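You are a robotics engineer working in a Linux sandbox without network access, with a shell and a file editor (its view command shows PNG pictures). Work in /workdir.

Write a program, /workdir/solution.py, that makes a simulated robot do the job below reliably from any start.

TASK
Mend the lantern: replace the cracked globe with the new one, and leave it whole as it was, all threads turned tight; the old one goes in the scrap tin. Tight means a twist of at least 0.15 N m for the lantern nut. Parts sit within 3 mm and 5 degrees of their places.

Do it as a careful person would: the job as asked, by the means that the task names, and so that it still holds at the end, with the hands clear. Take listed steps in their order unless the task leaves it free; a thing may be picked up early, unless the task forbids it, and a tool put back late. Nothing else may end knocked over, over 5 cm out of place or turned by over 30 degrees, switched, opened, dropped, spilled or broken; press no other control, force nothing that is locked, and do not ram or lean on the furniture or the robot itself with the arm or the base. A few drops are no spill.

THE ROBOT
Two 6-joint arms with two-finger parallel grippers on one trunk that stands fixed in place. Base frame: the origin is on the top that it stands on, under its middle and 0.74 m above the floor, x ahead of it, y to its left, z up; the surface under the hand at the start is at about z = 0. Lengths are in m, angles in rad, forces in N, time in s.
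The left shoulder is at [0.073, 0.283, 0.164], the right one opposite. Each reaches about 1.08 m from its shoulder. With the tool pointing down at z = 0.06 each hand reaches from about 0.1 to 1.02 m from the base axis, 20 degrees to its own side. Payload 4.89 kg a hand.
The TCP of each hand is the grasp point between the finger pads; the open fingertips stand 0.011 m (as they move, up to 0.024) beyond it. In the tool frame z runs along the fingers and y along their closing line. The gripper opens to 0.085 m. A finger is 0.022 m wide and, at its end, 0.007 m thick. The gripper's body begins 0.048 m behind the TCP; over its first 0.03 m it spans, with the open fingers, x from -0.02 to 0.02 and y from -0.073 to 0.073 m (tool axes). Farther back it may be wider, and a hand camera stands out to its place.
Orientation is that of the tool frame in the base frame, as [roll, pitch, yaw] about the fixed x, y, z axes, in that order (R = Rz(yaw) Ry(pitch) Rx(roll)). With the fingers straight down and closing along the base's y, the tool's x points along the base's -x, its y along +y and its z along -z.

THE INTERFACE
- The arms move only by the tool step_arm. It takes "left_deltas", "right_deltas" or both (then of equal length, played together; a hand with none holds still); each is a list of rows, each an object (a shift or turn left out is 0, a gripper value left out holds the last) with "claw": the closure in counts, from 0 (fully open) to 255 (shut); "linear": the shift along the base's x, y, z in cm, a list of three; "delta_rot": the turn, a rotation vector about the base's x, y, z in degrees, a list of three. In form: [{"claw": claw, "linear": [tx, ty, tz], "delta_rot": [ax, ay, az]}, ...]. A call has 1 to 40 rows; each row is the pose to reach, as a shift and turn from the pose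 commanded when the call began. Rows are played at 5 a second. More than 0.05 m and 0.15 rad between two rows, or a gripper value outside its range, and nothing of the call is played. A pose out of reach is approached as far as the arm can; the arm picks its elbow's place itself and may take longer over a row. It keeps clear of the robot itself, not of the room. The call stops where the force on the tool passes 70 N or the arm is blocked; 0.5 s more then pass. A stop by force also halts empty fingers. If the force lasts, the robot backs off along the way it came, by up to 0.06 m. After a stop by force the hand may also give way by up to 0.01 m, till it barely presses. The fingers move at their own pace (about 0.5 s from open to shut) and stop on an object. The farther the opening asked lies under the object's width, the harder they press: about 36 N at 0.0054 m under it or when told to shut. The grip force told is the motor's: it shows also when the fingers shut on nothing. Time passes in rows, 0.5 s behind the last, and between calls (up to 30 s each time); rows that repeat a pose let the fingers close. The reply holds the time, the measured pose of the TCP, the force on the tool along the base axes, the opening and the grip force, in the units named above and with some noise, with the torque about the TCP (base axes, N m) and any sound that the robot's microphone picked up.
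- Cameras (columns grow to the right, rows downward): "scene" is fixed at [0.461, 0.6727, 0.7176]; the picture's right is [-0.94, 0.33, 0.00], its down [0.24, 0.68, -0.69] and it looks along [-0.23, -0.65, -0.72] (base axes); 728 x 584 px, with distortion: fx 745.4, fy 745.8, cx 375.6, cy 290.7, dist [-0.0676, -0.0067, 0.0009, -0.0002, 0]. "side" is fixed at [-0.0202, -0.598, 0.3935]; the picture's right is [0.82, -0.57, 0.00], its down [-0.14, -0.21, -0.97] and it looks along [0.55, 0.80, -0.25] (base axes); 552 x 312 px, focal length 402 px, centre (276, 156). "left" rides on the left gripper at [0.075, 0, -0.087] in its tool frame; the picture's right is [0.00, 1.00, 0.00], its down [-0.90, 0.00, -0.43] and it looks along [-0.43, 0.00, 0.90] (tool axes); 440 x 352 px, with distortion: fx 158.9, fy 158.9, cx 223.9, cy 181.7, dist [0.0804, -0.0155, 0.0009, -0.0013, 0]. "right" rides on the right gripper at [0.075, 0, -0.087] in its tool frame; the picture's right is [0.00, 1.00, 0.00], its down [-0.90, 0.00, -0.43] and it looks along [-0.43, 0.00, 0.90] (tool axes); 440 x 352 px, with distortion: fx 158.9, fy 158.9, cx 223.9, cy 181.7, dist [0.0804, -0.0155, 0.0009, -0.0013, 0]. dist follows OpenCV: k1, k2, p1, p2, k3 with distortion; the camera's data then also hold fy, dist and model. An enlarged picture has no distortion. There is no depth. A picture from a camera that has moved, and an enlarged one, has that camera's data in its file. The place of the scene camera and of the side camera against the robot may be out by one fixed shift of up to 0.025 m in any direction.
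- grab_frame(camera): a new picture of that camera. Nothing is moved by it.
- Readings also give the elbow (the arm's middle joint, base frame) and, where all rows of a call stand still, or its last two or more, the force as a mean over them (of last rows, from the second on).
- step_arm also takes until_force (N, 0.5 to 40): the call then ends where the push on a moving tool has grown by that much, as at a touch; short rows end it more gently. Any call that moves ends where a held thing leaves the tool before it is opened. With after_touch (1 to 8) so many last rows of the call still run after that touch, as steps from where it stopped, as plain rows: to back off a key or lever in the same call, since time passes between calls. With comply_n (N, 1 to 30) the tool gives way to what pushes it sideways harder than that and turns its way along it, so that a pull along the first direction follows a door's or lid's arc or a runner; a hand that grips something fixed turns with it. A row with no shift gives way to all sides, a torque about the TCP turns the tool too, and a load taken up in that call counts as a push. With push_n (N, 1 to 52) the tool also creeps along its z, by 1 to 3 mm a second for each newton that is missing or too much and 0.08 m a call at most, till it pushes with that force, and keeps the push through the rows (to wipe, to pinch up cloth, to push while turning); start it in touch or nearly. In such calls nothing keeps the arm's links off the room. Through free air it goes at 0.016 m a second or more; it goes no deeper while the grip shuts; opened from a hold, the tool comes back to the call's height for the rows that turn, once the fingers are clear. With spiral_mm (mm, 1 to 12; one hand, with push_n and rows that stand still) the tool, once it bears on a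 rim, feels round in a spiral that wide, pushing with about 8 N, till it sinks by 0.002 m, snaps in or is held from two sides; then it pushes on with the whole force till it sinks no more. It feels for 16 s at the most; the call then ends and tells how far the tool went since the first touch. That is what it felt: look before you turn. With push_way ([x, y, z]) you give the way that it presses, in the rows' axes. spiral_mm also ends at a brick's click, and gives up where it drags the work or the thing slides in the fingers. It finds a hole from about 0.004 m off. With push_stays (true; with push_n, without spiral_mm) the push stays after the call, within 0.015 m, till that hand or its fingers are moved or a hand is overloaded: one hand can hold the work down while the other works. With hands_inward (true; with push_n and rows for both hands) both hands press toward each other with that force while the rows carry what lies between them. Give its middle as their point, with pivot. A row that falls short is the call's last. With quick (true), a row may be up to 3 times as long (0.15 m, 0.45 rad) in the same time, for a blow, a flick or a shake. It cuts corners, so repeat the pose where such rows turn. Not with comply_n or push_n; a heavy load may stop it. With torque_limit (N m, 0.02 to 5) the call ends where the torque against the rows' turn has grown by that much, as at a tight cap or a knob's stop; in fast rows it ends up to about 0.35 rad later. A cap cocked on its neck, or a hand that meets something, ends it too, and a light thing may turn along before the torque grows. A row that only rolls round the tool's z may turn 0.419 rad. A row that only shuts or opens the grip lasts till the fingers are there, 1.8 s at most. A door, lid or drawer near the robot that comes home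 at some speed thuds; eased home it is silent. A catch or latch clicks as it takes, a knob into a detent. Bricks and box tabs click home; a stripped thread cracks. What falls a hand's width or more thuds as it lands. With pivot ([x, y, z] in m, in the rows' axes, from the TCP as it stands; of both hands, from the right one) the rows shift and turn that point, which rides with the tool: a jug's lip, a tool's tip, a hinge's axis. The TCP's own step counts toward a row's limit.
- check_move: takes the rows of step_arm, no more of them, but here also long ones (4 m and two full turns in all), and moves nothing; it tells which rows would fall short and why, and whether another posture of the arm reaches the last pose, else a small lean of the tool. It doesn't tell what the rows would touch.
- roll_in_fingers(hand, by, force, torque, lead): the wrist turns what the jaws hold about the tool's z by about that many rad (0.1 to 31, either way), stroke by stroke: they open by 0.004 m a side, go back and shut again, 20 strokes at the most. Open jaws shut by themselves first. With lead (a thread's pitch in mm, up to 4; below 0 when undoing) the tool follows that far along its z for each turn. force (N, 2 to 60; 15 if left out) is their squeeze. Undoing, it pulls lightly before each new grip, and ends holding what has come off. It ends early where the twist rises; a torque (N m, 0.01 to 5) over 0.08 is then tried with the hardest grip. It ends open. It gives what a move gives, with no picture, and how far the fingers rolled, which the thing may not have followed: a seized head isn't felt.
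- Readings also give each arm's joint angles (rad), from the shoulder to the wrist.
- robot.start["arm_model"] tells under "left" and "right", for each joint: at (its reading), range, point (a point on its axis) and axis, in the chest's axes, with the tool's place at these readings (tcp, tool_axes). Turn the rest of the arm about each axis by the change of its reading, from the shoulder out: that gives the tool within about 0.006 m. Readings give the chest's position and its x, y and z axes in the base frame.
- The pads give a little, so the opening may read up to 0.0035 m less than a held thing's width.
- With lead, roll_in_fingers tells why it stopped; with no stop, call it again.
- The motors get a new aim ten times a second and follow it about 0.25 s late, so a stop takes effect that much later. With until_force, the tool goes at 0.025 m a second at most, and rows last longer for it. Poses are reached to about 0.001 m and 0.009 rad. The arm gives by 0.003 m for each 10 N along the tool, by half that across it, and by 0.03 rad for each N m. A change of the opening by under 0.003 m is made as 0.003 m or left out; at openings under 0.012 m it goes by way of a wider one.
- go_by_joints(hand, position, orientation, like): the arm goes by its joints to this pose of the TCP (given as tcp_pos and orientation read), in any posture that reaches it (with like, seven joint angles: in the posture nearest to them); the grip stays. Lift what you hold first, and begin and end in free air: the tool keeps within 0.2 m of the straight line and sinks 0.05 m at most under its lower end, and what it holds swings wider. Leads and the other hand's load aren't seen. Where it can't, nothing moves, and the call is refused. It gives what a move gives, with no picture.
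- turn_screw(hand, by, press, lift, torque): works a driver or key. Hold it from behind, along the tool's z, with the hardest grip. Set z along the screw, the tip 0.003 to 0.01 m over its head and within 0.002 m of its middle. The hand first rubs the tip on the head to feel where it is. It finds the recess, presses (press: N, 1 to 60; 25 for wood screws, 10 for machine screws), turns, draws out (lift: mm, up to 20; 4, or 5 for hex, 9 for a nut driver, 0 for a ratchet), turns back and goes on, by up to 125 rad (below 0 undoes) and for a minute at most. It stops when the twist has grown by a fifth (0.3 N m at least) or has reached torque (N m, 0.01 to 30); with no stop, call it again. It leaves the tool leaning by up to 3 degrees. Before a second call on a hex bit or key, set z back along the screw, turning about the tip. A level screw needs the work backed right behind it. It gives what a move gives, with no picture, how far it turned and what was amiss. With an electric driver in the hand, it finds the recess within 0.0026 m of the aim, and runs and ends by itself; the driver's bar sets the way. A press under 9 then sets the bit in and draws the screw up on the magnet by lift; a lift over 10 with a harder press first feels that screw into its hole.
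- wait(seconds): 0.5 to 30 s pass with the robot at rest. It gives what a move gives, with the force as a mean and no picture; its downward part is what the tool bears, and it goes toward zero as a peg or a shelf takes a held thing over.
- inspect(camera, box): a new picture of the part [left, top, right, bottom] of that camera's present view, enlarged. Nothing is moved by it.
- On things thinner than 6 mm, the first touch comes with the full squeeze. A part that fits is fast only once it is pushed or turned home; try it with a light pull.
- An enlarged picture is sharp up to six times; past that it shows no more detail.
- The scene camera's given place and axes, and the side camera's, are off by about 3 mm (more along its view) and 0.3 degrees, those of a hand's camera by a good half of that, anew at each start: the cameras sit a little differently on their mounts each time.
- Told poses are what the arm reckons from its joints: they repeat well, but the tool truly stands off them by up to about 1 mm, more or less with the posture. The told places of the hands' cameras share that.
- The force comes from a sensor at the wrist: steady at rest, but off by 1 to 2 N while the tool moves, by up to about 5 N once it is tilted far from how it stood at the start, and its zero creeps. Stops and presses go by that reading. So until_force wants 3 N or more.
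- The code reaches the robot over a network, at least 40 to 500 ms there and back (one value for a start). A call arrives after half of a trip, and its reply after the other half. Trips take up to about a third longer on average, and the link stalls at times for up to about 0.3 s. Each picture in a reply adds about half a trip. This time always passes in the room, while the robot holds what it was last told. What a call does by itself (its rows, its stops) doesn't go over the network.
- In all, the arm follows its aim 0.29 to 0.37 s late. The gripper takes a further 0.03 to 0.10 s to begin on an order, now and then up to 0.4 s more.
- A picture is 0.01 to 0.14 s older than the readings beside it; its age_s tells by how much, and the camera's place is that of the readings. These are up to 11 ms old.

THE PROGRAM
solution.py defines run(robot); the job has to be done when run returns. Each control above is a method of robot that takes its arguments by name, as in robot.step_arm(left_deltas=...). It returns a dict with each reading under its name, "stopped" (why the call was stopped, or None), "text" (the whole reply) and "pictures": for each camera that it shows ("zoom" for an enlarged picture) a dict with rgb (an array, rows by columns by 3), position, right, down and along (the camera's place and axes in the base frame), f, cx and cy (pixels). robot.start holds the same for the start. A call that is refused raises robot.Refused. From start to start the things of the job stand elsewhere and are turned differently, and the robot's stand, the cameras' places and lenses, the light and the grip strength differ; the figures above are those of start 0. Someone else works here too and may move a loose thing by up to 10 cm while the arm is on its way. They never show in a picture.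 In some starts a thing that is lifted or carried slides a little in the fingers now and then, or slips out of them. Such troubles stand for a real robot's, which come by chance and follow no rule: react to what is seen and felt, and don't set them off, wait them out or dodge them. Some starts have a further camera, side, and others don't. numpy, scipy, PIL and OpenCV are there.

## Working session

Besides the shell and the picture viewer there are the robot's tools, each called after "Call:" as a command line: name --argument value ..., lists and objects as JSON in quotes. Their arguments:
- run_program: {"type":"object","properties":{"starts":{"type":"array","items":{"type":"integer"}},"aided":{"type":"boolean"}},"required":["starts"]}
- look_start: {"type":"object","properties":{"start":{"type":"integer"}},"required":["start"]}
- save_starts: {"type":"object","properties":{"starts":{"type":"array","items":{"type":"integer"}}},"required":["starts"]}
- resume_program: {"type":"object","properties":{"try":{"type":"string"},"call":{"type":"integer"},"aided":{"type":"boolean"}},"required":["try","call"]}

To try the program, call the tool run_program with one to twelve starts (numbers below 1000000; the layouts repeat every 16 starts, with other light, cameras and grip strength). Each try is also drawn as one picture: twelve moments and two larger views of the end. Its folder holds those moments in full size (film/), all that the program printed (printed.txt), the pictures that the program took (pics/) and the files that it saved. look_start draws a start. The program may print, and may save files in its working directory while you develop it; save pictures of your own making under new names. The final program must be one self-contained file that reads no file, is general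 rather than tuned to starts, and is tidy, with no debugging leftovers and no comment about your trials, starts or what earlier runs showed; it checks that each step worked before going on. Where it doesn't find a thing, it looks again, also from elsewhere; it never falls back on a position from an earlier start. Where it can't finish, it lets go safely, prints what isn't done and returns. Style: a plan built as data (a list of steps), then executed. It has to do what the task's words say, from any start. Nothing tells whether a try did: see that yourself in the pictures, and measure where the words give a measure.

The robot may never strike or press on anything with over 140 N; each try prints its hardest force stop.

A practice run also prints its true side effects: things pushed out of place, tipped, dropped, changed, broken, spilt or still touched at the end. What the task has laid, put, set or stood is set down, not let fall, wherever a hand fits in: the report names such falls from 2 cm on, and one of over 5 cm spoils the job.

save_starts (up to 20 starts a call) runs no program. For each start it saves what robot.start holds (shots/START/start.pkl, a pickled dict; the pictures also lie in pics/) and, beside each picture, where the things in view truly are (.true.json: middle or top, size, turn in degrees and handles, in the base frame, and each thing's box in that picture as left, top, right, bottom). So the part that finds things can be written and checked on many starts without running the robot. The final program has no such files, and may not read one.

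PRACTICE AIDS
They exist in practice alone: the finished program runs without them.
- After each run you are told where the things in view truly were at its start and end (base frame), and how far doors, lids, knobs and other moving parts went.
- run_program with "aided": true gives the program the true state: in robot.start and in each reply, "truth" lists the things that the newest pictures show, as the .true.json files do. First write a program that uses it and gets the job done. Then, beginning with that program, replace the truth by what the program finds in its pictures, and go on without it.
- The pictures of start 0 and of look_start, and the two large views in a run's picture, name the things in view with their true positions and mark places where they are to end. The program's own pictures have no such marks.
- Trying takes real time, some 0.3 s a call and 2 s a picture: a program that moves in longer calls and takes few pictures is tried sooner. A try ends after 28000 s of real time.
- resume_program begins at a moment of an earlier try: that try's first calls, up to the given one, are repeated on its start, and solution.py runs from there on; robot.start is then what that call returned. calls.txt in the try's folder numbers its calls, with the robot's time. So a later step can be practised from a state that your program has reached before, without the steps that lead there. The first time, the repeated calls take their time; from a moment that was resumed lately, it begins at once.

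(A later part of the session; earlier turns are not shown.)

```bash
cd /workdir && ls && wc -l src/*.py && cat build.sh && cat src/z_dev.py
```

```text
__pycache__
build.sh
dev.py
final.py
lg.sh
mk_resume.py
mont.py
o1.txt
o2.txt
pics
runs
shots
solution.py
src
src_v1
src_v2
src_v3
start0
t_cal2.py
t_dim.py
t_fall.py
t_fall_lib.py
t_find.py
t_grip.py
t_hand.py
t_kin.py
t_kin2.py
t_lib.py
t_log.py
t_rec.py
t_stuck.py
t_x.py
t_y.py
truth.py
vis0.py
x_drop.py
x_hand.py
x_insert.py
x_reach.py
x_stuck.py
zp.py
   42 src/a_head.py
  250 src/b_vision.py
  225 src/c_shapes.py
  170 src/d_hand.py
  702 src/e_job.py
   41 src/f_plan.py
   40 src/x_resume.py
   72 src/z_dev.py
 1542 total
#!/bin/sh
cd /workdir
cat src/a_head.py src/b_vision.py src/c_shapes.py src/d_hand.py src/e_job.py src/f_plan.py > final.py
if [ "$1" = final ]; then cp final.py solution.py; else cat final.py src/z_dev.py $1 > solution.py; fi
python3 -c "import solution" && rm -f log.txt; wc -l solution.py


# ================================================================ development wrapper (not part of the final file)
import pickle, sys, time, builtins, traceback
np.set_printoptions(precision=4, suppress=True, linewidth=200)
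_log = open("log.txt", "w", buffering=1)
_state = {"truth": {}, "calls": 0, "job": None, "t": 0}
def _say(*a): builtins.print(f"[{_state['calls']:4d} {_state['t']:6.1f}]", *a, file=_log)
def print(*a):
    _say("PRINT", *a); builtins.print(f"[{_state['calls']}]", *a)
def _f(x):
    if isinstance(x, Pose): return f"({x.position} y{x.yaw:.1f} t{x.tilt:.1f})"
    if isinstance(x, Thing): return x.name
    if isinstance(x, (float, np.floating)): return f"{x:.4f}"
    if isinstance(x, (View,)) or callable(x): return "."
    if isinstance(x, tuple): return "(" + ",".join(map(_f, x)) + ")"
    return str(x)
class _Robot:
    def __init__(s, r): s.r = r; s.start = r.start; s.Refused = r.Refused
    def __getattr__(s, name):
        def call(**kw):
            out = getattr(s.r, name)(**kw); _state["calls"] += 1; _state["t"] = out.get("t", _state["t"])
            if name == "step_arm" and "left_deltas" in kw:
                opt = {k: v for k, v in kw.items() if "deltas" not in k}
                extra = [x for x in out["text"].split("\n") if not x.startswith(("left", "right", "chest", "t:", "stopped"))]
                _say("   arm", len(kw["left_deltas"]), opt or "", out["left_tcp_pos"], "yaw %.1f" % Pose(0, Rotation.from_euler("xyz", out["left_orientation"]) * FINGERS_DOWN).yaw,
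                     "F", out["left_wrist_force"], "Mz", out["left_moment"][2], "w", out["left_grip_width"], "g", out["left_gripper_force"], (out["stopped"] or "")[:90], extra or "")
            if name == "check_move": _say("   check", out["text"][:150])
            if name == "inspect":
                _state["pics"] = _state.get("pics", 0) + 1; _say("   picture", _state["pics"], kw["box"])
            for t in out.get("truth") or []:
                if "centre" in t and "yaw" in t and "tilt" in t and "foot_top_z" in t and t["name"] not in ("lantern leaflet",):
                    key = (t["name"], tuple(t["centre"]), t["yaw"], t["tilt"])
                    if key not in _state["truth"]: _state["truth"][key] = 1; _say("      TRUE", t["name"], t["centre"], "yaw", t["yaw"], "tilt", t["tilt"], t["foot_top_z"])
            return out
        return call
def _trace(cls, name, after=None):
    fn = getattr(cls, name)
    def w(self, *a, **k):
        out = fn(self, *a, **k); _say(" ", name, *map(_f, a), "->", _f(out), after(self, *a) if after else ""); return out
    setattr(cls, name, w)
_trace(Job, "spot", lambda s, t, *a: _f(t.pose) + " " + str(_state.pop("q", "")))
_trace(Job, "check_grip", lambda s: _f(s.in_hand))
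_trace(Job, "close_on", lambda s, p: _f(s.in_hand))
_trace(Job, "measure", lambda s, p: _f(p.pose))
_look = Hand.look
def _look2(self, *a):
    v = _look(self, *a); _say("    aim", _f(self.aim), "cam-aim", np.round((self.pose.position - self.aim.position) * 1000, 1), "read-aim", np.round((self.measured_pose().position - self.aim.position) * 1000, 1), self.poses_averaged); return v

for _n in ("parking_pose", "roomy_pose", "search", "stands_at", "set_down", "find_again", "twist"): _trace(Job, _n)
_sightings = sightings
def sightings(*a, **k):
    out = _sightings(*a, **k); _state["q"] = [round(q, 2) for _, q in out[:3]]; return out
_carry = Job.carry_out
def _carry_out(self, step):
    _say("STEP", step.what, "cpu %.0f" % time.process_time())
    pickle.dump(dict(calls=_state["calls"], mount=self.hand.mount_error, camera=(self.hand.camera.position, self.hand.camera.rotation), reading_error=self.hand.reading_error, board=self.board and (self.board.pose.position, self.board.pose.yaw, self.board.half),
                     things={t.name: (t.place, t.pose and (t.pose.position, t.pose.rotation), t.seat and t.seat.position) for t in (self.lantern, self.tin, *self.parts.values())},
                     held=self.held and (self.held.name, self.in_hand.position, self.in_hand.rotation)), open(f"state_{PLAN.index(step) if step in PLAN else 99:02d}.pkl", "wb"))
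    ok = _carry(self, step)
    if step.action.__name__ == "survey" and self.board: _say("  board", _f(self.board.pose), self.board.half, "globe", _f(self.parts["new globe"].pose), "tin", _f(self.tin.pose))
    if step.action.__name__ == "calibrate": _say("  mount", self.hand.mount_error * 1000, self.hand.camera.position * 1000, self.hand.reading_error * 1000, _f(self.lantern.pose))
    return ok
Job.carry_out = _carry_out
_least = least_squares
def least_squares(*a, **k):
    out = _least(*a, **k); _say("  residuals", np.round(out.fun, 1)); return out
_run = run
def run(robot):
    try: _run(_Robot(robot))
    except Exception: _say(traceback.format_exc()); raise
    builtins.print("sim time", _state["t"], "calls", _state["calls"], "pictures", _state.get("pics"), "cpu %.0f" % time.process_time())
```

```bash
cd /workdir && cat src/a_head.py src/b_vision.py
```

```text
"""Mends the lantern with one hand and the camera on it.

The nuts and the hood come off and wait on the work board, the cracked globe goes into the scrap tin, the new
one onto the tank, and the hood and the nuts go back. PLAN, at the end, lists the steps. Lengths are in metres,
angles in degrees, forces in newtons and twists in newton metres.
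"""
from dataclasses import dataclass, replace
from functools import partial
from typing import Callable

import cv2
import numpy as np
from scipy.optimize import least_squares
from scipy.spatial.transform import Rotation

BOARD_TOP = 0.012
TIN_FLOOR = 0.016
TIN_RIM = 0.037
ROD_SPAN = 0.048        # from the lantern's axis to each rod
ROD_TIP = 0.160
NUT_TIGHT = 0.163       # height of a nut's top when it is screwed home ...
NUT_LOOSE = 0.1695      # ... and when it rests on the start of the thread
NUT_NEARLY_OFF = NUT_LOOSE - 0.0007
HOOD_SEAT = 0.1476      # height of the top of the hood's plate
GLOBE_SEAT = 0.142      # height of the globe's upper rim
TWISTS = (0.24, 0.22, 0.2, 0.18)    # for the nuts, in case the fingers slip; 0.15 counts as tight
CARRY_HEIGHT = 0.255    # with the hand here, all that it carries clears the lantern
LOOKOUT_HEIGHT = 0.28
CLOSE_LOOK_HEIGHT = 0.32
SURVEY_HEIGHT = 0.38
MEETING = np.array([0.4, 0.0, 0.42])    # where one hand gives a part to the other
BACK_OFF = 0.08
WORK_AREA = ((0.36, 0.1), (0.36, 0.28), (0.36, -0.1), (0.28, 0.18), (0.44, 0.0))
FAINT_EDGE = 3.0        # in grey levels for each pixel
GLARE = 215
TRIES = 8


class Setback(Exception):
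    """Something went otherwise than planned; the step may be tried again."""


# ---------------------------------------------------------------- geometry

UP = np.array([0.0, 0.0, 1.0])


def spin(yaw):
    """The turn by yaw degrees about the vertical."""
    return Rotation.from_euler("z", yaw, degrees=True)


def heading(vector):
    return float(np.degrees(np.arctan2(vector[1], vector[0])))


def wrap(angle, period=360.0):
    return (angle + period / 2) % period - period / 2


def at_height(point, z):
    return np.array([point[0], point[1], z])


def flat_distance(a, b):
    return float(np.hypot(a[0] - b[0], a[1] - b[1]))


@dataclass
class Pose:
    """A frame: where its origin is and how it is turned."""
    position: np.ndarray
    rotation: Rotation

    def apply(self, points):
        return self.rotation.apply(points) + self.position

    def __mul__(self, other):
        return Pose(self.apply(other.position), self.rotation * other.rotation)

    def inverse(self):
        return Pose(-self.rotation.inv().apply(self.position), self.rotation.inv())

    def raised(self, height):
        return Pose(self.position + height * UP, self.rotation)

    def at(self, height):
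        return Pose(at_height(self.position, height), self.rotation)

    @property
    def yaw(self):
        return heading(self.rotation.apply([1.0, 0.0, 0.0]))

    @property
    def tilt(self):
        return float(np.degrees(np.arccos(np.clip(self.rotation.apply(UP)[2], -1, 1))))


def upright(position, yaw=0.0):
    return Pose(np.array(position, float), spin(yaw))


def circle(radius, z, count, x=0.0, first=0.0, last=360.0):
    """Points along a level circle or arc, as rows of point and tangent."""
    angle = np.radians(first + (last - first) * (np.arange(count) + 0.5) / count)
    cos, sin = np.cos(angle), np.sin(angle)
    return np.column_stack([x + radius * cos, radius * sin, np.full(count, z), -sin, cos, np.zeros(count)])


def line(start, end, count):
    """Points along a straight edge, as rows of point and tangent."""
    start, end = np.array(start, float), np.array(end, float)
    along = (np.arange(count)[:, None] + 0.5) / count
    tangent = (end - start) / np.linalg.norm(end - start)
    return np.hstack([start + along * (end - start), np.tile(tangent, (count, 1))])


def flanks(radius, low, high, eye, count):
    """The two edges that an upright cylinder shows to the eye."""
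    aside = np.degrees(np.arccos(radius / max(np.hypot(*eye[:2]), radius)))
    feet = circle(radius, 0.0, 2, 0.0, heading(eye) - 2 * aside, heading(eye) + 2 * aside)[:, :3]
    return np.vstack([line(foot + low * UP, foot + high * UP, count) for foot in feet])


def unhidden(edges, drums, eye):
    """Those edges that none of the drums, upright cylinders as (radius, low, high), hides from the eye."""
    points, rays, skin = edges[:, :3], eye - edges[:, :3], 0.0002
    nearest = -(points * rays)[:, :2].sum(1) / (rays * rays)[:, :2].sum(1)
    seen = np.ones(len(edges), bool)
    for radius, low, high in drums:
        enters, leaves = np.sort(([low + skin, high - skin] - points[:, 2:]) / rays[:, 2:]).T
        deepest = points + np.clip(nearest, np.maximum(enters, 0), leaves)[:, None] * rays
        seen &= (leaves <= 0) | (np.hypot(*deepest[:, :2].T) > radius - skin)
    return edges[seen]


def drum_edges(drums, eye, spacing):
    """The rims and flanks of drums, whether hidden or not."""
    return np.vstack([edge for radius, low, high in drums for edge in (
        *(circle(radius, z, round(2 * np.pi * radius / spacing)) for z in (low, high)),
        flanks(radius, low, high, eye, round((high - low) / spacing)))])


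def moved(edges, pose):
    return np.hstack([pose.apply(edges[:, :3]), pose.rotation.apply(edges[:, 3:])])


def in_batches(positions):
    return np.array_split(positions, len(positions) // 2000 + 1)


# ---------------------------------------------------------------- seeing

class View:
    """An undistorted picture and the place of the camera that took it."""

    def __init__(self, picture, mount_error):
        self.picture = picture
        self.f, self.centre = picture["f"], np.array([picture["cx"], picture["cy"]])
        self.colour = cv2.GaussianBlur(picture["rgb"].astype(np.float32), (0, 0), 0.9)
        gx = cv2.Sobel(self.colour, -1, 1, 0, scale=0.125)
        gy = cv2.Sobel(self.colour, -1, 0, 1, scale=0.125)
        xx, xy, yy = (gx * gx).sum(2), (gx * gy).sum(2), (gy * gy).sum(2)
        self.direction = np.dstack([xx - yy, 2 * xy]) / (xx + yy + FAINT_EDGE ** 2)[..., None]
        self.remount(mount_error)

    def remount(self, mount_error):
        """Corrects the told place of the camera by a shift and a turn in the camera's own axes."""
        told = np.column_stack([self.picture[axis] for axis in ("right", "down", "along")])
        self.mount_error = mount_error
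        self.position = self.picture["position"] + told @ mount_error[:3]
        self.axes = told @ Rotation.from_rotvec(mount_error[3:]).as_matrix()

    def coarse(self, grain, point):
        """The same view with pixels that are as large as grain at a point."""
        factor = grain / self.pixel_size(point)
        if factor <= 1.2:
            return self
        rgb = cv2.resize(self.picture["rgb"], None, fx=1 / factor, fy=1 / factor, interpolation=cv2.INTER_AREA)
        cx, cy = (self.centre + 0.5) / factor - 0.5
        return View({**self.picture, "rgb": rgb, "f": self.f / factor, "cx": cx, "cy": cy}, self.mount_error)

    def project(self, points):
        local = (points - self.position) @ self.axes
        return self.centre + self.f * local[..., :2] / np.maximum(local[..., 2:], 1e-3)

    def ray(self, pixels):
        flat = (np.asarray(pixels, float) - self.centre) / self.f
        return np.concatenate([flat, np.ones_like(flat[..., :1])], -1) @ self.axes.T

    def on_level(self, pixels, z):
        ray = self.ray(pixels)
        return self.position + ray * (z - self.position[2]) / np.minimum(ray[..., 2:], -1e-3)

    def pixel_size(self, point):
        return float((point - self.position) @ self.axes[:, 2] / self.f)

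    def shows(self, pixels):
        height, width = self.colour.shape[:2]
        return (pixels[..., 0] > 1) & (pixels[..., 0] < width - 2) & (pixels[..., 1] > 1) & (pixels[..., 1] < height - 2)

    @staticmethod
    def sample(image, pixels, border=cv2.BORDER_CONSTANT):
        return cv2.remap(image, np.clip(pixels, -9, 9999).astype(np.float32), None, cv2.INTER_LINEAR, borderMode=border)

    def tinted(self, patch, tint, positions):
        """The share of the patch's points that show the tint, for each position."""
        return np.concatenate([tint(*np.moveaxis(self.sample(self.colour, self.project(batch[:, None] + patch)), -1, 0))
                               for batch in in_batches(positions)]).mean(1)

    def outline(self, points, tangents):
        """The pixels of edge points, and the picture's unit vectors across the edge there."""
        pixels = self.project(points)
        along = self.project(points + 1e-4 * tangents) - pixels
        along /= np.linalg.norm(along, axis=-1, keepdims=True) + 1e-9
        return pixels, np.stack([along[..., 1], -along[..., 0]], -1)

    def parallel(self, pixels, across):
        """1 where the picture has a clear edge square to across, -1 where it has one along it, 0 where it has none."""
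        seen, x, y = self.sample(self.direction, pixels), across[..., 0], across[..., 1]
        return seen[..., 0] * (x * x - y * y) + seen[..., 1] * 2 * x * y

    def agreement(self, edges, rotation, positions):
        """How well the picture's edges run along the given ones, from -1 to 1, for each position."""
        points, tangents = rotation.apply(edges[:, :3]), rotation.apply(edges[:, 3:])
        return np.concatenate([self.parallel(*self.outline(batch[:, None] + points, tangents)).mean(1)
                               for batch in in_batches(positions)])

    def edge_offsets(self, pixels, across, reach):
        """For each pixel, how far across the nearest clear edge lies, and how much to trust it."""
        steps = np.arange(-reach - 1, reach + 1.01, 0.5)
        profile = self.sample(self.colour, pixels[:, None] + steps[:, None] * across[:, None], cv2.BORDER_REPLICATE)
        slope, steps = np.linalg.norm(profile[:, 2:] - profile[:, :-2], axis=2), steps[1:-1]
        before, here, after = slope[:, :-2], slope[:, 1:-1], slope[:, 2:]
        merit = np.sqrt(here) * np.exp(-0.5 * (steps[1:-1] / reach) ** 2) * (here >= before) * (here > after)
        row, peak = np.arange(len(pixels)), merit.argmax(1)
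        before, here, after = before[row, peak], here[row, peak], after[row, peak]
        offsets = steps[1:-1][peak] + 0.25 * (after - before) / np.maximum(2 * here - before - after, 1e-6)
        found = (merit[row, peak] > 0) & self.shows(pixels)
        return np.where(found, offsets, 0.0), found * here ** 2 / (here ** 2 + FAINT_EDGE ** 2)


def fit_edges(views, edges_for, guess, freedom, prior, axes=Rotation.identity()):
    """Moves a shape from a guess till its edges lie on those of the views; returns its pose and the share that fits.

    freedom holds how far it may be from the prior pose: three shifts (m) and three turns (degrees) in the axes.
    """
    scale = np.array(freedom, float) * [1, 1, 1, np.pi / 180, np.pi / 180, np.pi / 180] + 1e-9
    slack = max(0.6, 0.0002 / views[0].pixel_size(guess.position))

    def posed(change):
        turn = Rotation.from_rotvec(axes.apply(change[3:] * scale[3:]))
        return Pose(prior.position + axes.apply(change[:3] * scale[:3]), turn * prior.rotation)

    def compare(view, change, reach):
        pose = posed(change)
        edges = edges_for(pose.inverse().apply(view.position))
        pixels, across = view.outline(*np.hsplit(moved(edges, pose), 2))
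        offsets, trust = view.edge_offsets(pixels, across, reach + round(slack - 0.6))
        nudged = np.array([view.project(posed(change + 0.01 * unit).apply(edges[:, :3])) for unit in np.eye(6)])
        parallel = view.parallel(pixels[None] + offsets[:, None] * across, across)[0]
        return offsets, trust, ((nudged - pixels) * across).sum(2).T / 0.01, parallel

    away = np.concatenate([axes.inv().apply(guess.position - prior.position),
                           axes.inv().apply((guess.rotation * prior.rotation.inv()).as_rotvec())])
    change = np.where(np.array(freedom) > 0, away / scale, 0.0)
    for reach in (4.0, 3.0, 3.0, 2.0, 2.0, 2.0, 2.0):
        offsets, trust, slopes, parallel = map(np.concatenate, zip(*(compare(view, change, reach) for view in views)))
        step = np.zeros(6)
        for _ in range(4):
            weight = trust / (1 + ((offsets - slopes @ step) / (slack * reach / 2)) ** 2) ** 2 / slack ** 2
            step = np.linalg.solve(slopes.T @ (weight[:, None] * slopes) + np.eye(6),
                                   slopes.T @ (weight * offsets) - change)
        change = change + step
    close = np.exp(-0.5 * ((offsets - slopes @ step) / (1.5 * slack)) ** 2)
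    return posed(change), float((close * np.maximum(parallel, 0) * (trust > 0)).mean())


def level_grid(centre, radius, step):
    ticks = np.arange(-radius, radius + step / 2, step)
    x, y = np.meshgrid(ticks, ticks)
    inside = np.hypot(x, y) <= radius + step / 2
    return centre + np.column_stack([x[inside], y[inside], np.zeros(inside.sum())])


def best_apart(positions, scores, count, apart):
    """Indices of the highest scores whose positions lie apart from each other."""
    scores, chosen = scores.copy(), []
    while len(chosen) < count and scores.max(initial=0) > 0:
        chosen.append(int(scores.argmax()))
        scores[np.linalg.norm(positions - positions[chosen[-1]], axis=1) < apart] = 0
    return chosen
```

```bash
cd /workdir && cat src/c_shapes.py src/d_hand.py
```

```text
# ---------------------------------------------------------------- the parts

def is_brass(red, green, blue):
    yellow = (green - blue > 0.25 * green) & (green > 0.6 * red) & (red > 0.85 * green) & (red > 120)
    return yellow | (np.minimum(red, green) > GLARE)


def is_red(red, green, blue):
    return (red > 1.35 * green) & (red - green > 2.5 * (green - blue))


def is_pale(red, green, blue):
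    return (np.minimum(red, blue) > 0.72 * green) & (green > 0.8 * np.maximum(red, blue)) & (green > 100)


def is_anything(red, green, blue):
    return red + green + blue > 0


def nut_edges(eye):
    corners = circle(0.01455, 0.0, 12)[:, :3]
    return np.vstack([line(corners[k - 1], corners[k], 5) for k in range(12)] + [circle(0.0033, 0.0, 20)])


def plate_edges():
    bend = np.degrees(np.arccos((0.033 - 0.012) / ROD_SPAN))
    normal = spin(bend).apply([1.0, 0.0, 0.0])
    sides = [line(0.033 * normal * mirror, ([ROD_SPAN, 0, 0] + 0.012 * normal) * mirror, 10)
             for mirror in ([1, 1, 1], [1, -1, 1])]
    half = np.vstack(sides + [circle(0.012, 0.0, 10, ROD_SPAN, -bend, bend), circle(0.0036, 0.0, 12, ROD_SPAN)])
    return np.vstack([half, moved(half, upright([0, 0, 0], 180))])


def hood_edges(eye):
    return np.vstack([plate_edges(), circle(0.019, 0.0425, 40)])


def globe_edges(eye):
    return np.vstack([circle(0.0267, 0.0, 48), circle(0.02365, 0.0, 48)])


def rod_edges(eye):
    away = heading(-eye)
    return np.vstack([circle(0.0021, 0.0, 16), circle(0.003, -0.0014, 8, 0.0, away - 70, away + 70),
                      flanks(0.003, -0.011, -0.002, eye, 8)])


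def tin_edges(eye):
    side = np.vstack([edge for bend in (0.012, 0.009) for edge in (
        line([0.057 + bend, -0.057, 0], [0.057 + bend, 0.057, 0], 10),
        moved(circle(bend, 0.0, 6, 0.0, 0, 90), upright([0.057, 0.057, 0])))])
    return np.vstack([moved(side, upright([0, 0, 0], yaw)) for yaw in (0, 90, 180, 270)])


def tank_edges(eye):
    rods = [circle(0.0055, 0.1436, 14, x) for x in (-ROD_SPAN, ROD_SPAN)]
    return np.vstack(rods + [circle(0.032, 0.062, 36), circle(0.0298, 0.062, 36), circle(0.009, 0.076, 20)])


def fallen_nut_edges(eye):
    drums = ((0.0142, -0.0055, 0.0055), (0.007, -0.0105, -0.0055), (0.0033, -0.0105, 0.0055))
    return unhidden(drum_edges(drums, eye, 0.0015), drums, eye)


def fallen_globe_edges(eye):
    drums = ((0.0267, -0.045, 0.045), (0.02365, -0.045, 0.045))
    return unhidden(drum_edges(drums, eye, 0.003), drums, eye)


def fallen_hood_edges(eye):
    chimney, plate = ((0.017, -0.018, 0.0125), (0.019, 0.0125, 0.0165)), (0.033, -0.03, -0.026)
    faces = [moved(plate_edges(), upright(z * UP)) for z in plate[1:]]
    return unhidden(np.vstack([drum_edges(chimney, eye, 0.003), *faces]), (*chimney, plate), eye)


@dataclass(frozen=True)
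class Shape:
    """How a thing looks from above and what room it takes, in its own frame."""
    edges: Callable      # its edges as seen from a point
    patch: np.ndarray    # points on it ...
    tint: Callable       # ... and the test for their colour
    period: float        # the turn after which it looks the same, 0 if it is round
    size: float          # half its width
    grain: float         # the pixel size that is enough to find it
    likeness: float      # the least share of its edges that has to fit
    depth: float = 0.0   # from its origin down to its foot
    bulk: tuple = ()     # upright cylinders that enclose it: x, y, radius, top


@dataclass(frozen=True)
class FallenShape(Shape):
    """How a part looks from any side. The origin is at its middle."""
    middle: float = 0.0  # where that is on the axis of the part's own frame
    lies: tuple = ()     # for each way in which it may come to rest, the rotations that are worth trying


def lie(tilt, step=360, rolls=(0,)):
    return [Rotation.from_euler("ZXZ", [yaw, tilt, roll], degrees=True) for yaw in range(0, 360, step) for roll in rolls]


NUT = Shape(nut_edges, circle(0.009, 0.0, 8), is_brass, period=30, size=0.0145, grain=0.001, likeness=0.5,
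            depth=0.016, bulk=((0, 0, 0.015, 0),))
HOOD = Shape(hood_edges, circle(0.012, 0.045, 8), is_red, period=180, size=0.06, grain=0.0012, likeness=0.4,
             depth=0.004, bulk=((0, 0, 0.033, 0.049), (-0.04, 0, 0.02, 0), (0.04, 0, 0.02, 0)))
GLOBE = Shape(globe_edges, circle(0.025, 0.0, 8), is_anything, period=0, size=0.027, grain=0.0008, likeness=0.52,
              depth=0.09, bulk=((0, 0, 0.027, 0),))
TIN = Shape(tin_edges, circle(0.055, -0.021, 12), is_pale, period=90, size=0.07, grain=0.0015, likeness=0.35,
            depth=0.025, bulk=((0, 0, 0.07, 0), *((x, y, 0.035, 0) for x in (-0.04, 0.04) for y in (-0.04, 0.04))))
TANK = Shape(tank_edges, circle(0.045, 0.052, 12), is_red, period=180, size=0.066, grain=0.0012, likeness=0.4,
             depth=-BOARD_TOP, bulk=((0, 0, 0.066, 0.062), (0, 0, 0.035, 0.196),
                                     (-ROD_SPAN, 0, 0.016, 0.17), (ROD_SPAN, 0, 0.016, 0.17)))
ROD = Shape(rod_edges, circle(0.0, 0.0, 1), is_anything, period=0, size=0.003, grain=0.0002, likeness=0.45)
FALLEN_NUT = FallenShape(fallen_nut_edges, circle(0.002, 0.0, 8), is_brass, period=0, size=0.0145, grain=0.0012,
                         likeness=0.4, depth=0.01, middle=-0.0055, lies=(lie(0), lie(90, 15), lie(180)))
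FALLEN_HOOD = FallenShape(fallen_hood_edges, circle(0.01, 0.0, 8), is_red, period=180, size=0.06, grain=0.003,
                          likeness=0.3, depth=0.026, middle=0.026,
                          lies=(lie(0, 10)[:18], lie(22, 10, (0, 90)), lie(107, 10, (-22, 0, 22))))
FALLEN_GLOBE = FallenShape(fallen_globe_edges, circle(0.0, 0.0, 1), is_anything, period=0, size=0.05, grain=0.0025,
                           likeness=0.33, depth=0.036, middle=-0.045, lies=(lie(0), lie(20, 24), lie(90, 8)[:23]))

NEARBY = 0.012
ACROSS = (0.003, 0.003, 0, 0, 0)
ANY_HEIGHT = (0.003, 0.003, 0.004, 0, 0)
IN_FINGERS = (0.004, 0.002, 0.004, 1, 5)
ANY_WAY = (0.005, 0.005, 0.01, 8, 8, 8)
CHANCE_LIKENESS = 0.25
UPSIDE_DOWN = Pose(np.zeros(3), Rotation.from_euler("x", 180, degrees=True))


def refine(views, shape, guess, freedom=ACROSS, **options):
    """Fits a shape near a guess, first coarsely; one that isn't round may also turn about its own axis."""
    freedom = (*freedom, 5 if shape.period else 0)[:6]
    coarse = [view.coarse(shape.grain, guess.position) for view in views]
    pose, _ = fit_edges(coarse, shape.edges, guess, freedom, guess, **options)
    return fit_edges(views, shape.edges, pose, freedom, guess, **options)


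def spread(shape, turn):
    """The turns about its own axis, up to turn either way, that are worth trying for a shape."""
    step = np.degrees(1.8 * shape.grain / shape.size)
    each_way = round(min(turn, shape.period / 2) / step)
    return [spin(k * step) for k in range(-each_way, each_way + 1)]


def matches(views, shape, positions, rotations, freedom=ACROSS, apart=0.0, **options):
    """Fits a shape at the likeliest of the positions and rotations; returns (pose, likeness), the best first."""
    if not len(positions):
        return []
    middle, scores = positions.mean(0), np.zeros((len(rotations), len(positions)))
    for view in views:
        coarse = view.coarse(shape.grain, middle)
        for score, rotation in zip(scores, rotations):
            score += coarse.agreement(shape.edges(rotation.inv().apply(view.position - middle))[::2], rotation, positions)
    found = [refine(views, shape, Pose(positions[best], rotations[scores[:, best].argmax()]), freedom, **options)
             for best in best_apart(positions, scores.max(0), 5, max(apart, 3.5 * shape.grain))]
    return sorted(found, key=lambda sighting: -sighting[1])


def possible_places(view, shape, centre, radius, allowed=None):
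    """The positions in view, level with a centre and within radius of it. A wide search goes by colour first."""
    coarse = view.coarse(shape.grain, centre)
    positions = level_grid(centre, radius, 1.2 * coarse.pixel_size(centre))
    tests = [lambda points: coarse.shows(coarse.project(points))]
    if allowed:
        tests.append(allowed)
    if radius > NEARBY:
        tests.append(lambda points: coarse.tinted(shape.patch[:, :3], shape.tint, points) > 0.55)
    for test in tests:
        positions = positions[test(positions)] if len(positions) else positions
    return positions


def sightings(view, shape, guess, radius, turn=180.0, allowed=None):
    """Where an upright shape may be, level with a guess and within radius and turn of it."""
    rotations = [about * guess.rotation for about in spread(shape, turn)]
    return matches([view], shape, possible_places(view, shape, guess.position, radius, allowed), rotations)


def evidence(views, shape, sighting):
    """How many more of a shape's edge points fit than would by chance."""
    pose, likeness = sighting
    count = sum(len(shape.edges(pose.inverse().apply(view.position))) for view in views)
    return count * (likeness - CHANCE_LIKENESS)


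def how_it_lies(views, shape, point):
    """The pose and likeness of a fallen shape near a point, from views from several sides."""
    weigh, step = partial(evidence, views, shape), 1.5 * shape.grain
    positions = np.vstack([level_grid(point + z * UP, 6 * step, step) for z in np.arange(-0.022, 0.022, step)])
    found = [sighting for rotations in shape.lies for sighting in matches(views, shape, positions, rotations, ANY_WAY)]
    best = max(found, key=weigh, default=(upright(point), 0.0))
    if shape is FALLEN_NUT:
        best = max(best, refine(views, shape, best[0] * UPSIDE_DOWN, ANY_WAY), key=weigh)
    return best


class Board:
    """The rectangle of the work board, found as the colour that lies round the lantern."""

    def __init__(self, views, lantern):
        ring = at_height(lantern, BOARD_TOP) + circle(0.08, 0.0, 60)[:, :3]
        wood = np.median(views[0].sample(views[0].colour, views[0].project(ring)[None])[0], axis=0)
        points = []
        for view in views:
            hue = view.colour / (view.colour.sum(2, keepdims=True) + 1)
            alike = (np.abs(hue - wood / wood.sum()).sum(2) < 0.07) & (view.colour.sum(2) > 0.5 * wood.sum())
            alike = cv2.morphologyEx(alike.astype(np.uint8), cv2.MORPH_OPEN, np.ones((5, 5), np.uint8))
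            _, labels, stats, _ = cv2.connectedComponentsWithStats(alike)
            large = np.flatnonzero(stats[:, cv2.CC_STAT_AREA] > 0.02 * alike.size)
            points.append(view.on_level(np.argwhere(np.isin(labels, large) & (alike > 0))[:, ::-1], BOARD_TOP))
        points = np.vstack(points)[:, :2]
        if not len(points):
            raise Setback("the work board isn't in sight")
        middle, sides, yaw = cv2.minAreaRect(points.astype(np.float32))
        self.pose = upright(at_height(middle, BOARD_TOP), wrap(yaw, 90))
        self.half = np.array(sides if abs(wrap(yaw, 180)) < 45 else sides[::-1]) / 2

    def inside_by(self, points):
        return (self.half - np.abs(self.pose.inverse().apply(points)[..., :2])).min(-1)

    def behind_by(self, points):
        """How far points lie behind the far edge, where the leaflet stands."""
        return self.pose.inverse().apply(points)[..., 0] - self.half[0]


# ---------------------------------------------------------------- the hands

FINGERS_DOWN = Rotation.from_euler("y", 180, degrees=True)
FULL_OPENING = 0.085
LIGHT_TOUCH = 4.0
FIRM_TOUCH = 6.0
EASY_YAW = -45.0        # the middle of the range in which the wrist is used


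def claw(opening):
    return int(round(255 * (1 - opening / FULL_OPENING)))


def hand_bulk(opening):
    """Upright cylinders that enclose the hand, in its frame: x, y, radius, bottom."""
    fingers = [(0, side * (opening / 2 + out), radius, bottom)
               for side in (-1, 1) for out, radius, bottom in ((0.004, 0.012, -0.024), (0.015, 0.02, 0.01))]
    return fingers + [(0, 0, 0.05, 0.045), (-0.082, 0, 0.032, 0.068), (0.045, 0, 0.035, 0.09)]


def camera_pose(picture):
    return Pose(np.array(picture["position"]),
                Rotation.from_matrix(np.column_stack([picture[axis] for axis in ("right", "down", "along")])))


def easy_yaw(yaw):
    """Of a yaw and its opposite, the one that is nearer the middle of the wrist's range."""
    return EASY_YAW + wrap(yaw - EASY_YAW, 180)


def yaws_like(yaw, period):
    """The yaws in the wrist's range that differ from one by whole periods."""
    yaws = easy_yaw(yaw) + np.arange(-180, 181, period)
    return yaws[np.abs(yaws - EASY_YAW) <= (115 if period > 90 else 90)]


class Hand:
    """One arm with its gripper and camera. Its pose is upright when the fingers point down and close along y."""

    def __init__(self, robot, side):
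        self.robot, self.side, self.reading = robot, side, robot.start
        self.outward = 1 if side == "left" else -1
        self.base = np.array(robot.start["arm_model"][side]["point"][0])
        self.reading_error, self.looks = np.zeros(3), []
        self.pose = self.aim = self.measured_pose()
        self.poses_averaged = 1
        self.lens = robot.start["pictures"][side]
        self.camera = self.pose.inverse() * camera_pose(self.lens)
        self.mount_error = np.zeros(6)

    def read(self, name):
        return self.reading[f"{self.side}_{name}"]

    def measured_pose(self):
        return Pose(self.read("tcp_pos") - self.reading_error,
                    Rotation.from_euler("xyz", self.read("orientation")) * FINGERS_DOWN)

    def way_to(self, goal):
        """The shift in cm and the turn in degrees that lead to a pose, the long way round if the wrist needs it."""
        turn = (goal.rotation * self.aim.rotation.inv()).as_rotvec(degrees=True)
        if abs(turn[2]) > 90 and abs(wrap(self.aim.yaw - EASY_YAW) + turn[2]) > 180:
            turn *= 1 - 360 / np.linalg.norm(turn)
        return 100 * (goal.position - self.aim.position), turn

    def is_at(self, goal):
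        shift, turn = self.way_to(goal)
        return np.linalg.norm(shift) < 0.2 and np.linalg.norm(turn) < 1.5

    def play(self, rows, **options):
        """Plays rows; tells whether a force or torque limit among the options ended them.

        Rows count from the commanded pose, which isn't told, and the measured one scatters round it. So the
        commanded pose is followed through the rows and averaged with what is measured.
        """
        self.reading = self.robot.step_arm(**{f"{self.side}_deltas": rows}, **options)
        self.pose, stopped = self.measured_pose(), self.reading["stopped"]
        shift, turn = (np.array(rows[-1].get(key, np.zeros(3))) for key in ("linear", "delta_rot"))
        self.aim = Pose(self.aim.position + shift / 100, Rotation.from_rotvec(turn, degrees=True) * self.aim.rotation)
        self.poses_averaged = min(self.poses_averaged + 1, 6) if self.is_at(self.pose) and not stopped else 1
        shift, turn = (way / self.poses_averaged for way in self.way_to(self.pose))
        self.aim = Pose(self.aim.position + shift / 100, Rotation.from_rotvec(turn, degrees=True) * self.aim.rotation)
        if stopped and (not options or "left the tool" in stopped):
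            raise Setback(stopped.split(";")[0])
        return bool(stopped)

    def move(self, goal, pace=0.03, **options):
        shift, turn = self.way_to(goal)
        count = int(min(38, max(np.linalg.norm(shift) / (100 * pace), np.linalg.norm(turn) / 7))) + 1
        rows = [{"linear": list(k / count * shift), "delta_rot": list(k / count * turn)} for k in range(1, count + 1)]
        return self.play(rows + rows[-1:], **options)

    def feel(self, goal, pace=0.005, **options):
        """Moves gently; tells whether it touched something on the way."""
        return self.move(goal, pace, until_force=LIGHT_TOUCH, **options)

    def wiggle(self, radius):
        """Goes once round a small level circle while pressing down."""
        round_trip = circle(100 * radius, 0.0, 10)[:, :3]
        self.play([{"linear": list(point)} for point in round_trip] + [{}] * 2, push_n=FIRM_TOUCH)

    def rise(self, height=CARRY_HEIGHT):
        if self.aim.position[2] < height - 0.002:
            self.move(self.aim.at(height), pace=0.015)

    def travel(self, goal):
        """Goes over everything to a pose in free air."""
        if flat_distance(self.pose.position, goal.position) > 0.03 or np.linalg.norm(self.way_to(goal)[1]) > 20:
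            self.rise()
            self.move(goal.at(max(CARRY_HEIGHT, goal.position[2])))
        shift, turn = self.way_to(goal)
        if np.linalg.norm(shift) > 0.1 or np.linalg.norm(turn) > 1:
            self.move(goal, pace=0.02)

    def stand_by(self, yaw):
        """Goes upright to its own side of the place where the hands meet."""
        self.travel(upright(MEETING + [0, 0.2 * self.outward, 0], yaw))

    def straighten(self):
        """If the hand leans far over, backs it out along its fingers and brings it upright."""
        if self.aim.tilt > 25:
            self.move(self.aim * upright(BACK_OFF * UP), pace=0.01)
            self.stand_by(self.aim.yaw)

    def rest(self):
        """Goes out of the other arm's way."""
        self.straighten()
        self.rise(SURVEY_HEIGHT)
        self.travel(upright([0.5, 0.45 * self.outward, SURVEY_HEIGHT]))

    def reaches(self, goal):
        ways = map(self.way_to, (goal.at(CARRY_HEIGHT), goal.raised(-0.005)))
        rows = [{"linear": list(shift), "delta_rot": list(turn)} for shift, turn in ways]
        return "hand would fall short" not in self.robot.check_move(**{f"{self.side}_deltas": rows})["text"]

    def grip(self, opening):
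        self.play([{"claw": claw(opening)}] * 2)

    def holds(self, width):
        return self.read("gripper_force") > 6 and abs(self.read("grip_width") - width) < 0.005

    def look(self, point, half):
        """An enlarged view of what lies within half of a point."""
        x, y, z = (self.pose * self.camera).inverse().apply(point)
        aside = np.array([x, y]) / max(z, 0.02)
        size = np.array(self.lens["rgb"].shape[1::-1])
        bulge = 1 + self.lens.get("dist", [0])[0] * min(aside @ aside, 2)
        middle = np.clip([self.lens["cx"], self.lens["cy"]] + self.lens["f"] * aside * bulge, 20, size - 20)
        reach = max(30, half * self.lens["f"] / max(z, 0.02)) * size / size[1]
        box = [*np.maximum(middle - reach, 0), *np.minimum(middle + reach, size)]
        picture = self.robot.inspect(camera=self.side, box=[int(edge) for edge in box])["pictures"]["zoom"]
        self.pose = camera_pose(picture) * self.camera.inverse()
        self.looks.append((self.pose.rotation, picture["position"] - self.read("tcp_pos")))
        return View(picture, self.mount_error)

    def peer(self, point, height, yaw, half, aside=0.0):
        """A view with the camera straight over a point, or that far to one side of it."""
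        x, y, _ = self.camera.position
        self.travel(upright(at_height(point, height), yaw) * upright([-x, aside - y, 0]))
        return self.look(point, half)

    def align(self):
        """Makes the told places of the tool and of the camera agree, from the looks taken at several turns."""
        terms = np.vstack([np.hstack([rotation.as_matrix(), -np.eye(3)]) for rotation, _ in self.looks])
        gaps = np.concatenate([apart - rotation.apply(self.camera.position) for rotation, apart in self.looks])
        change = np.linalg.solve(terms.T @ terms + 0.05 * np.eye(6), terms.T @ gaps)
        self.camera, self.reading_error = Pose(self.camera.position + change[:3], self.camera.rotation), change[3:]
        self.pose = self.aim = self.measured_pose()
        self.poses_averaged = 1
```

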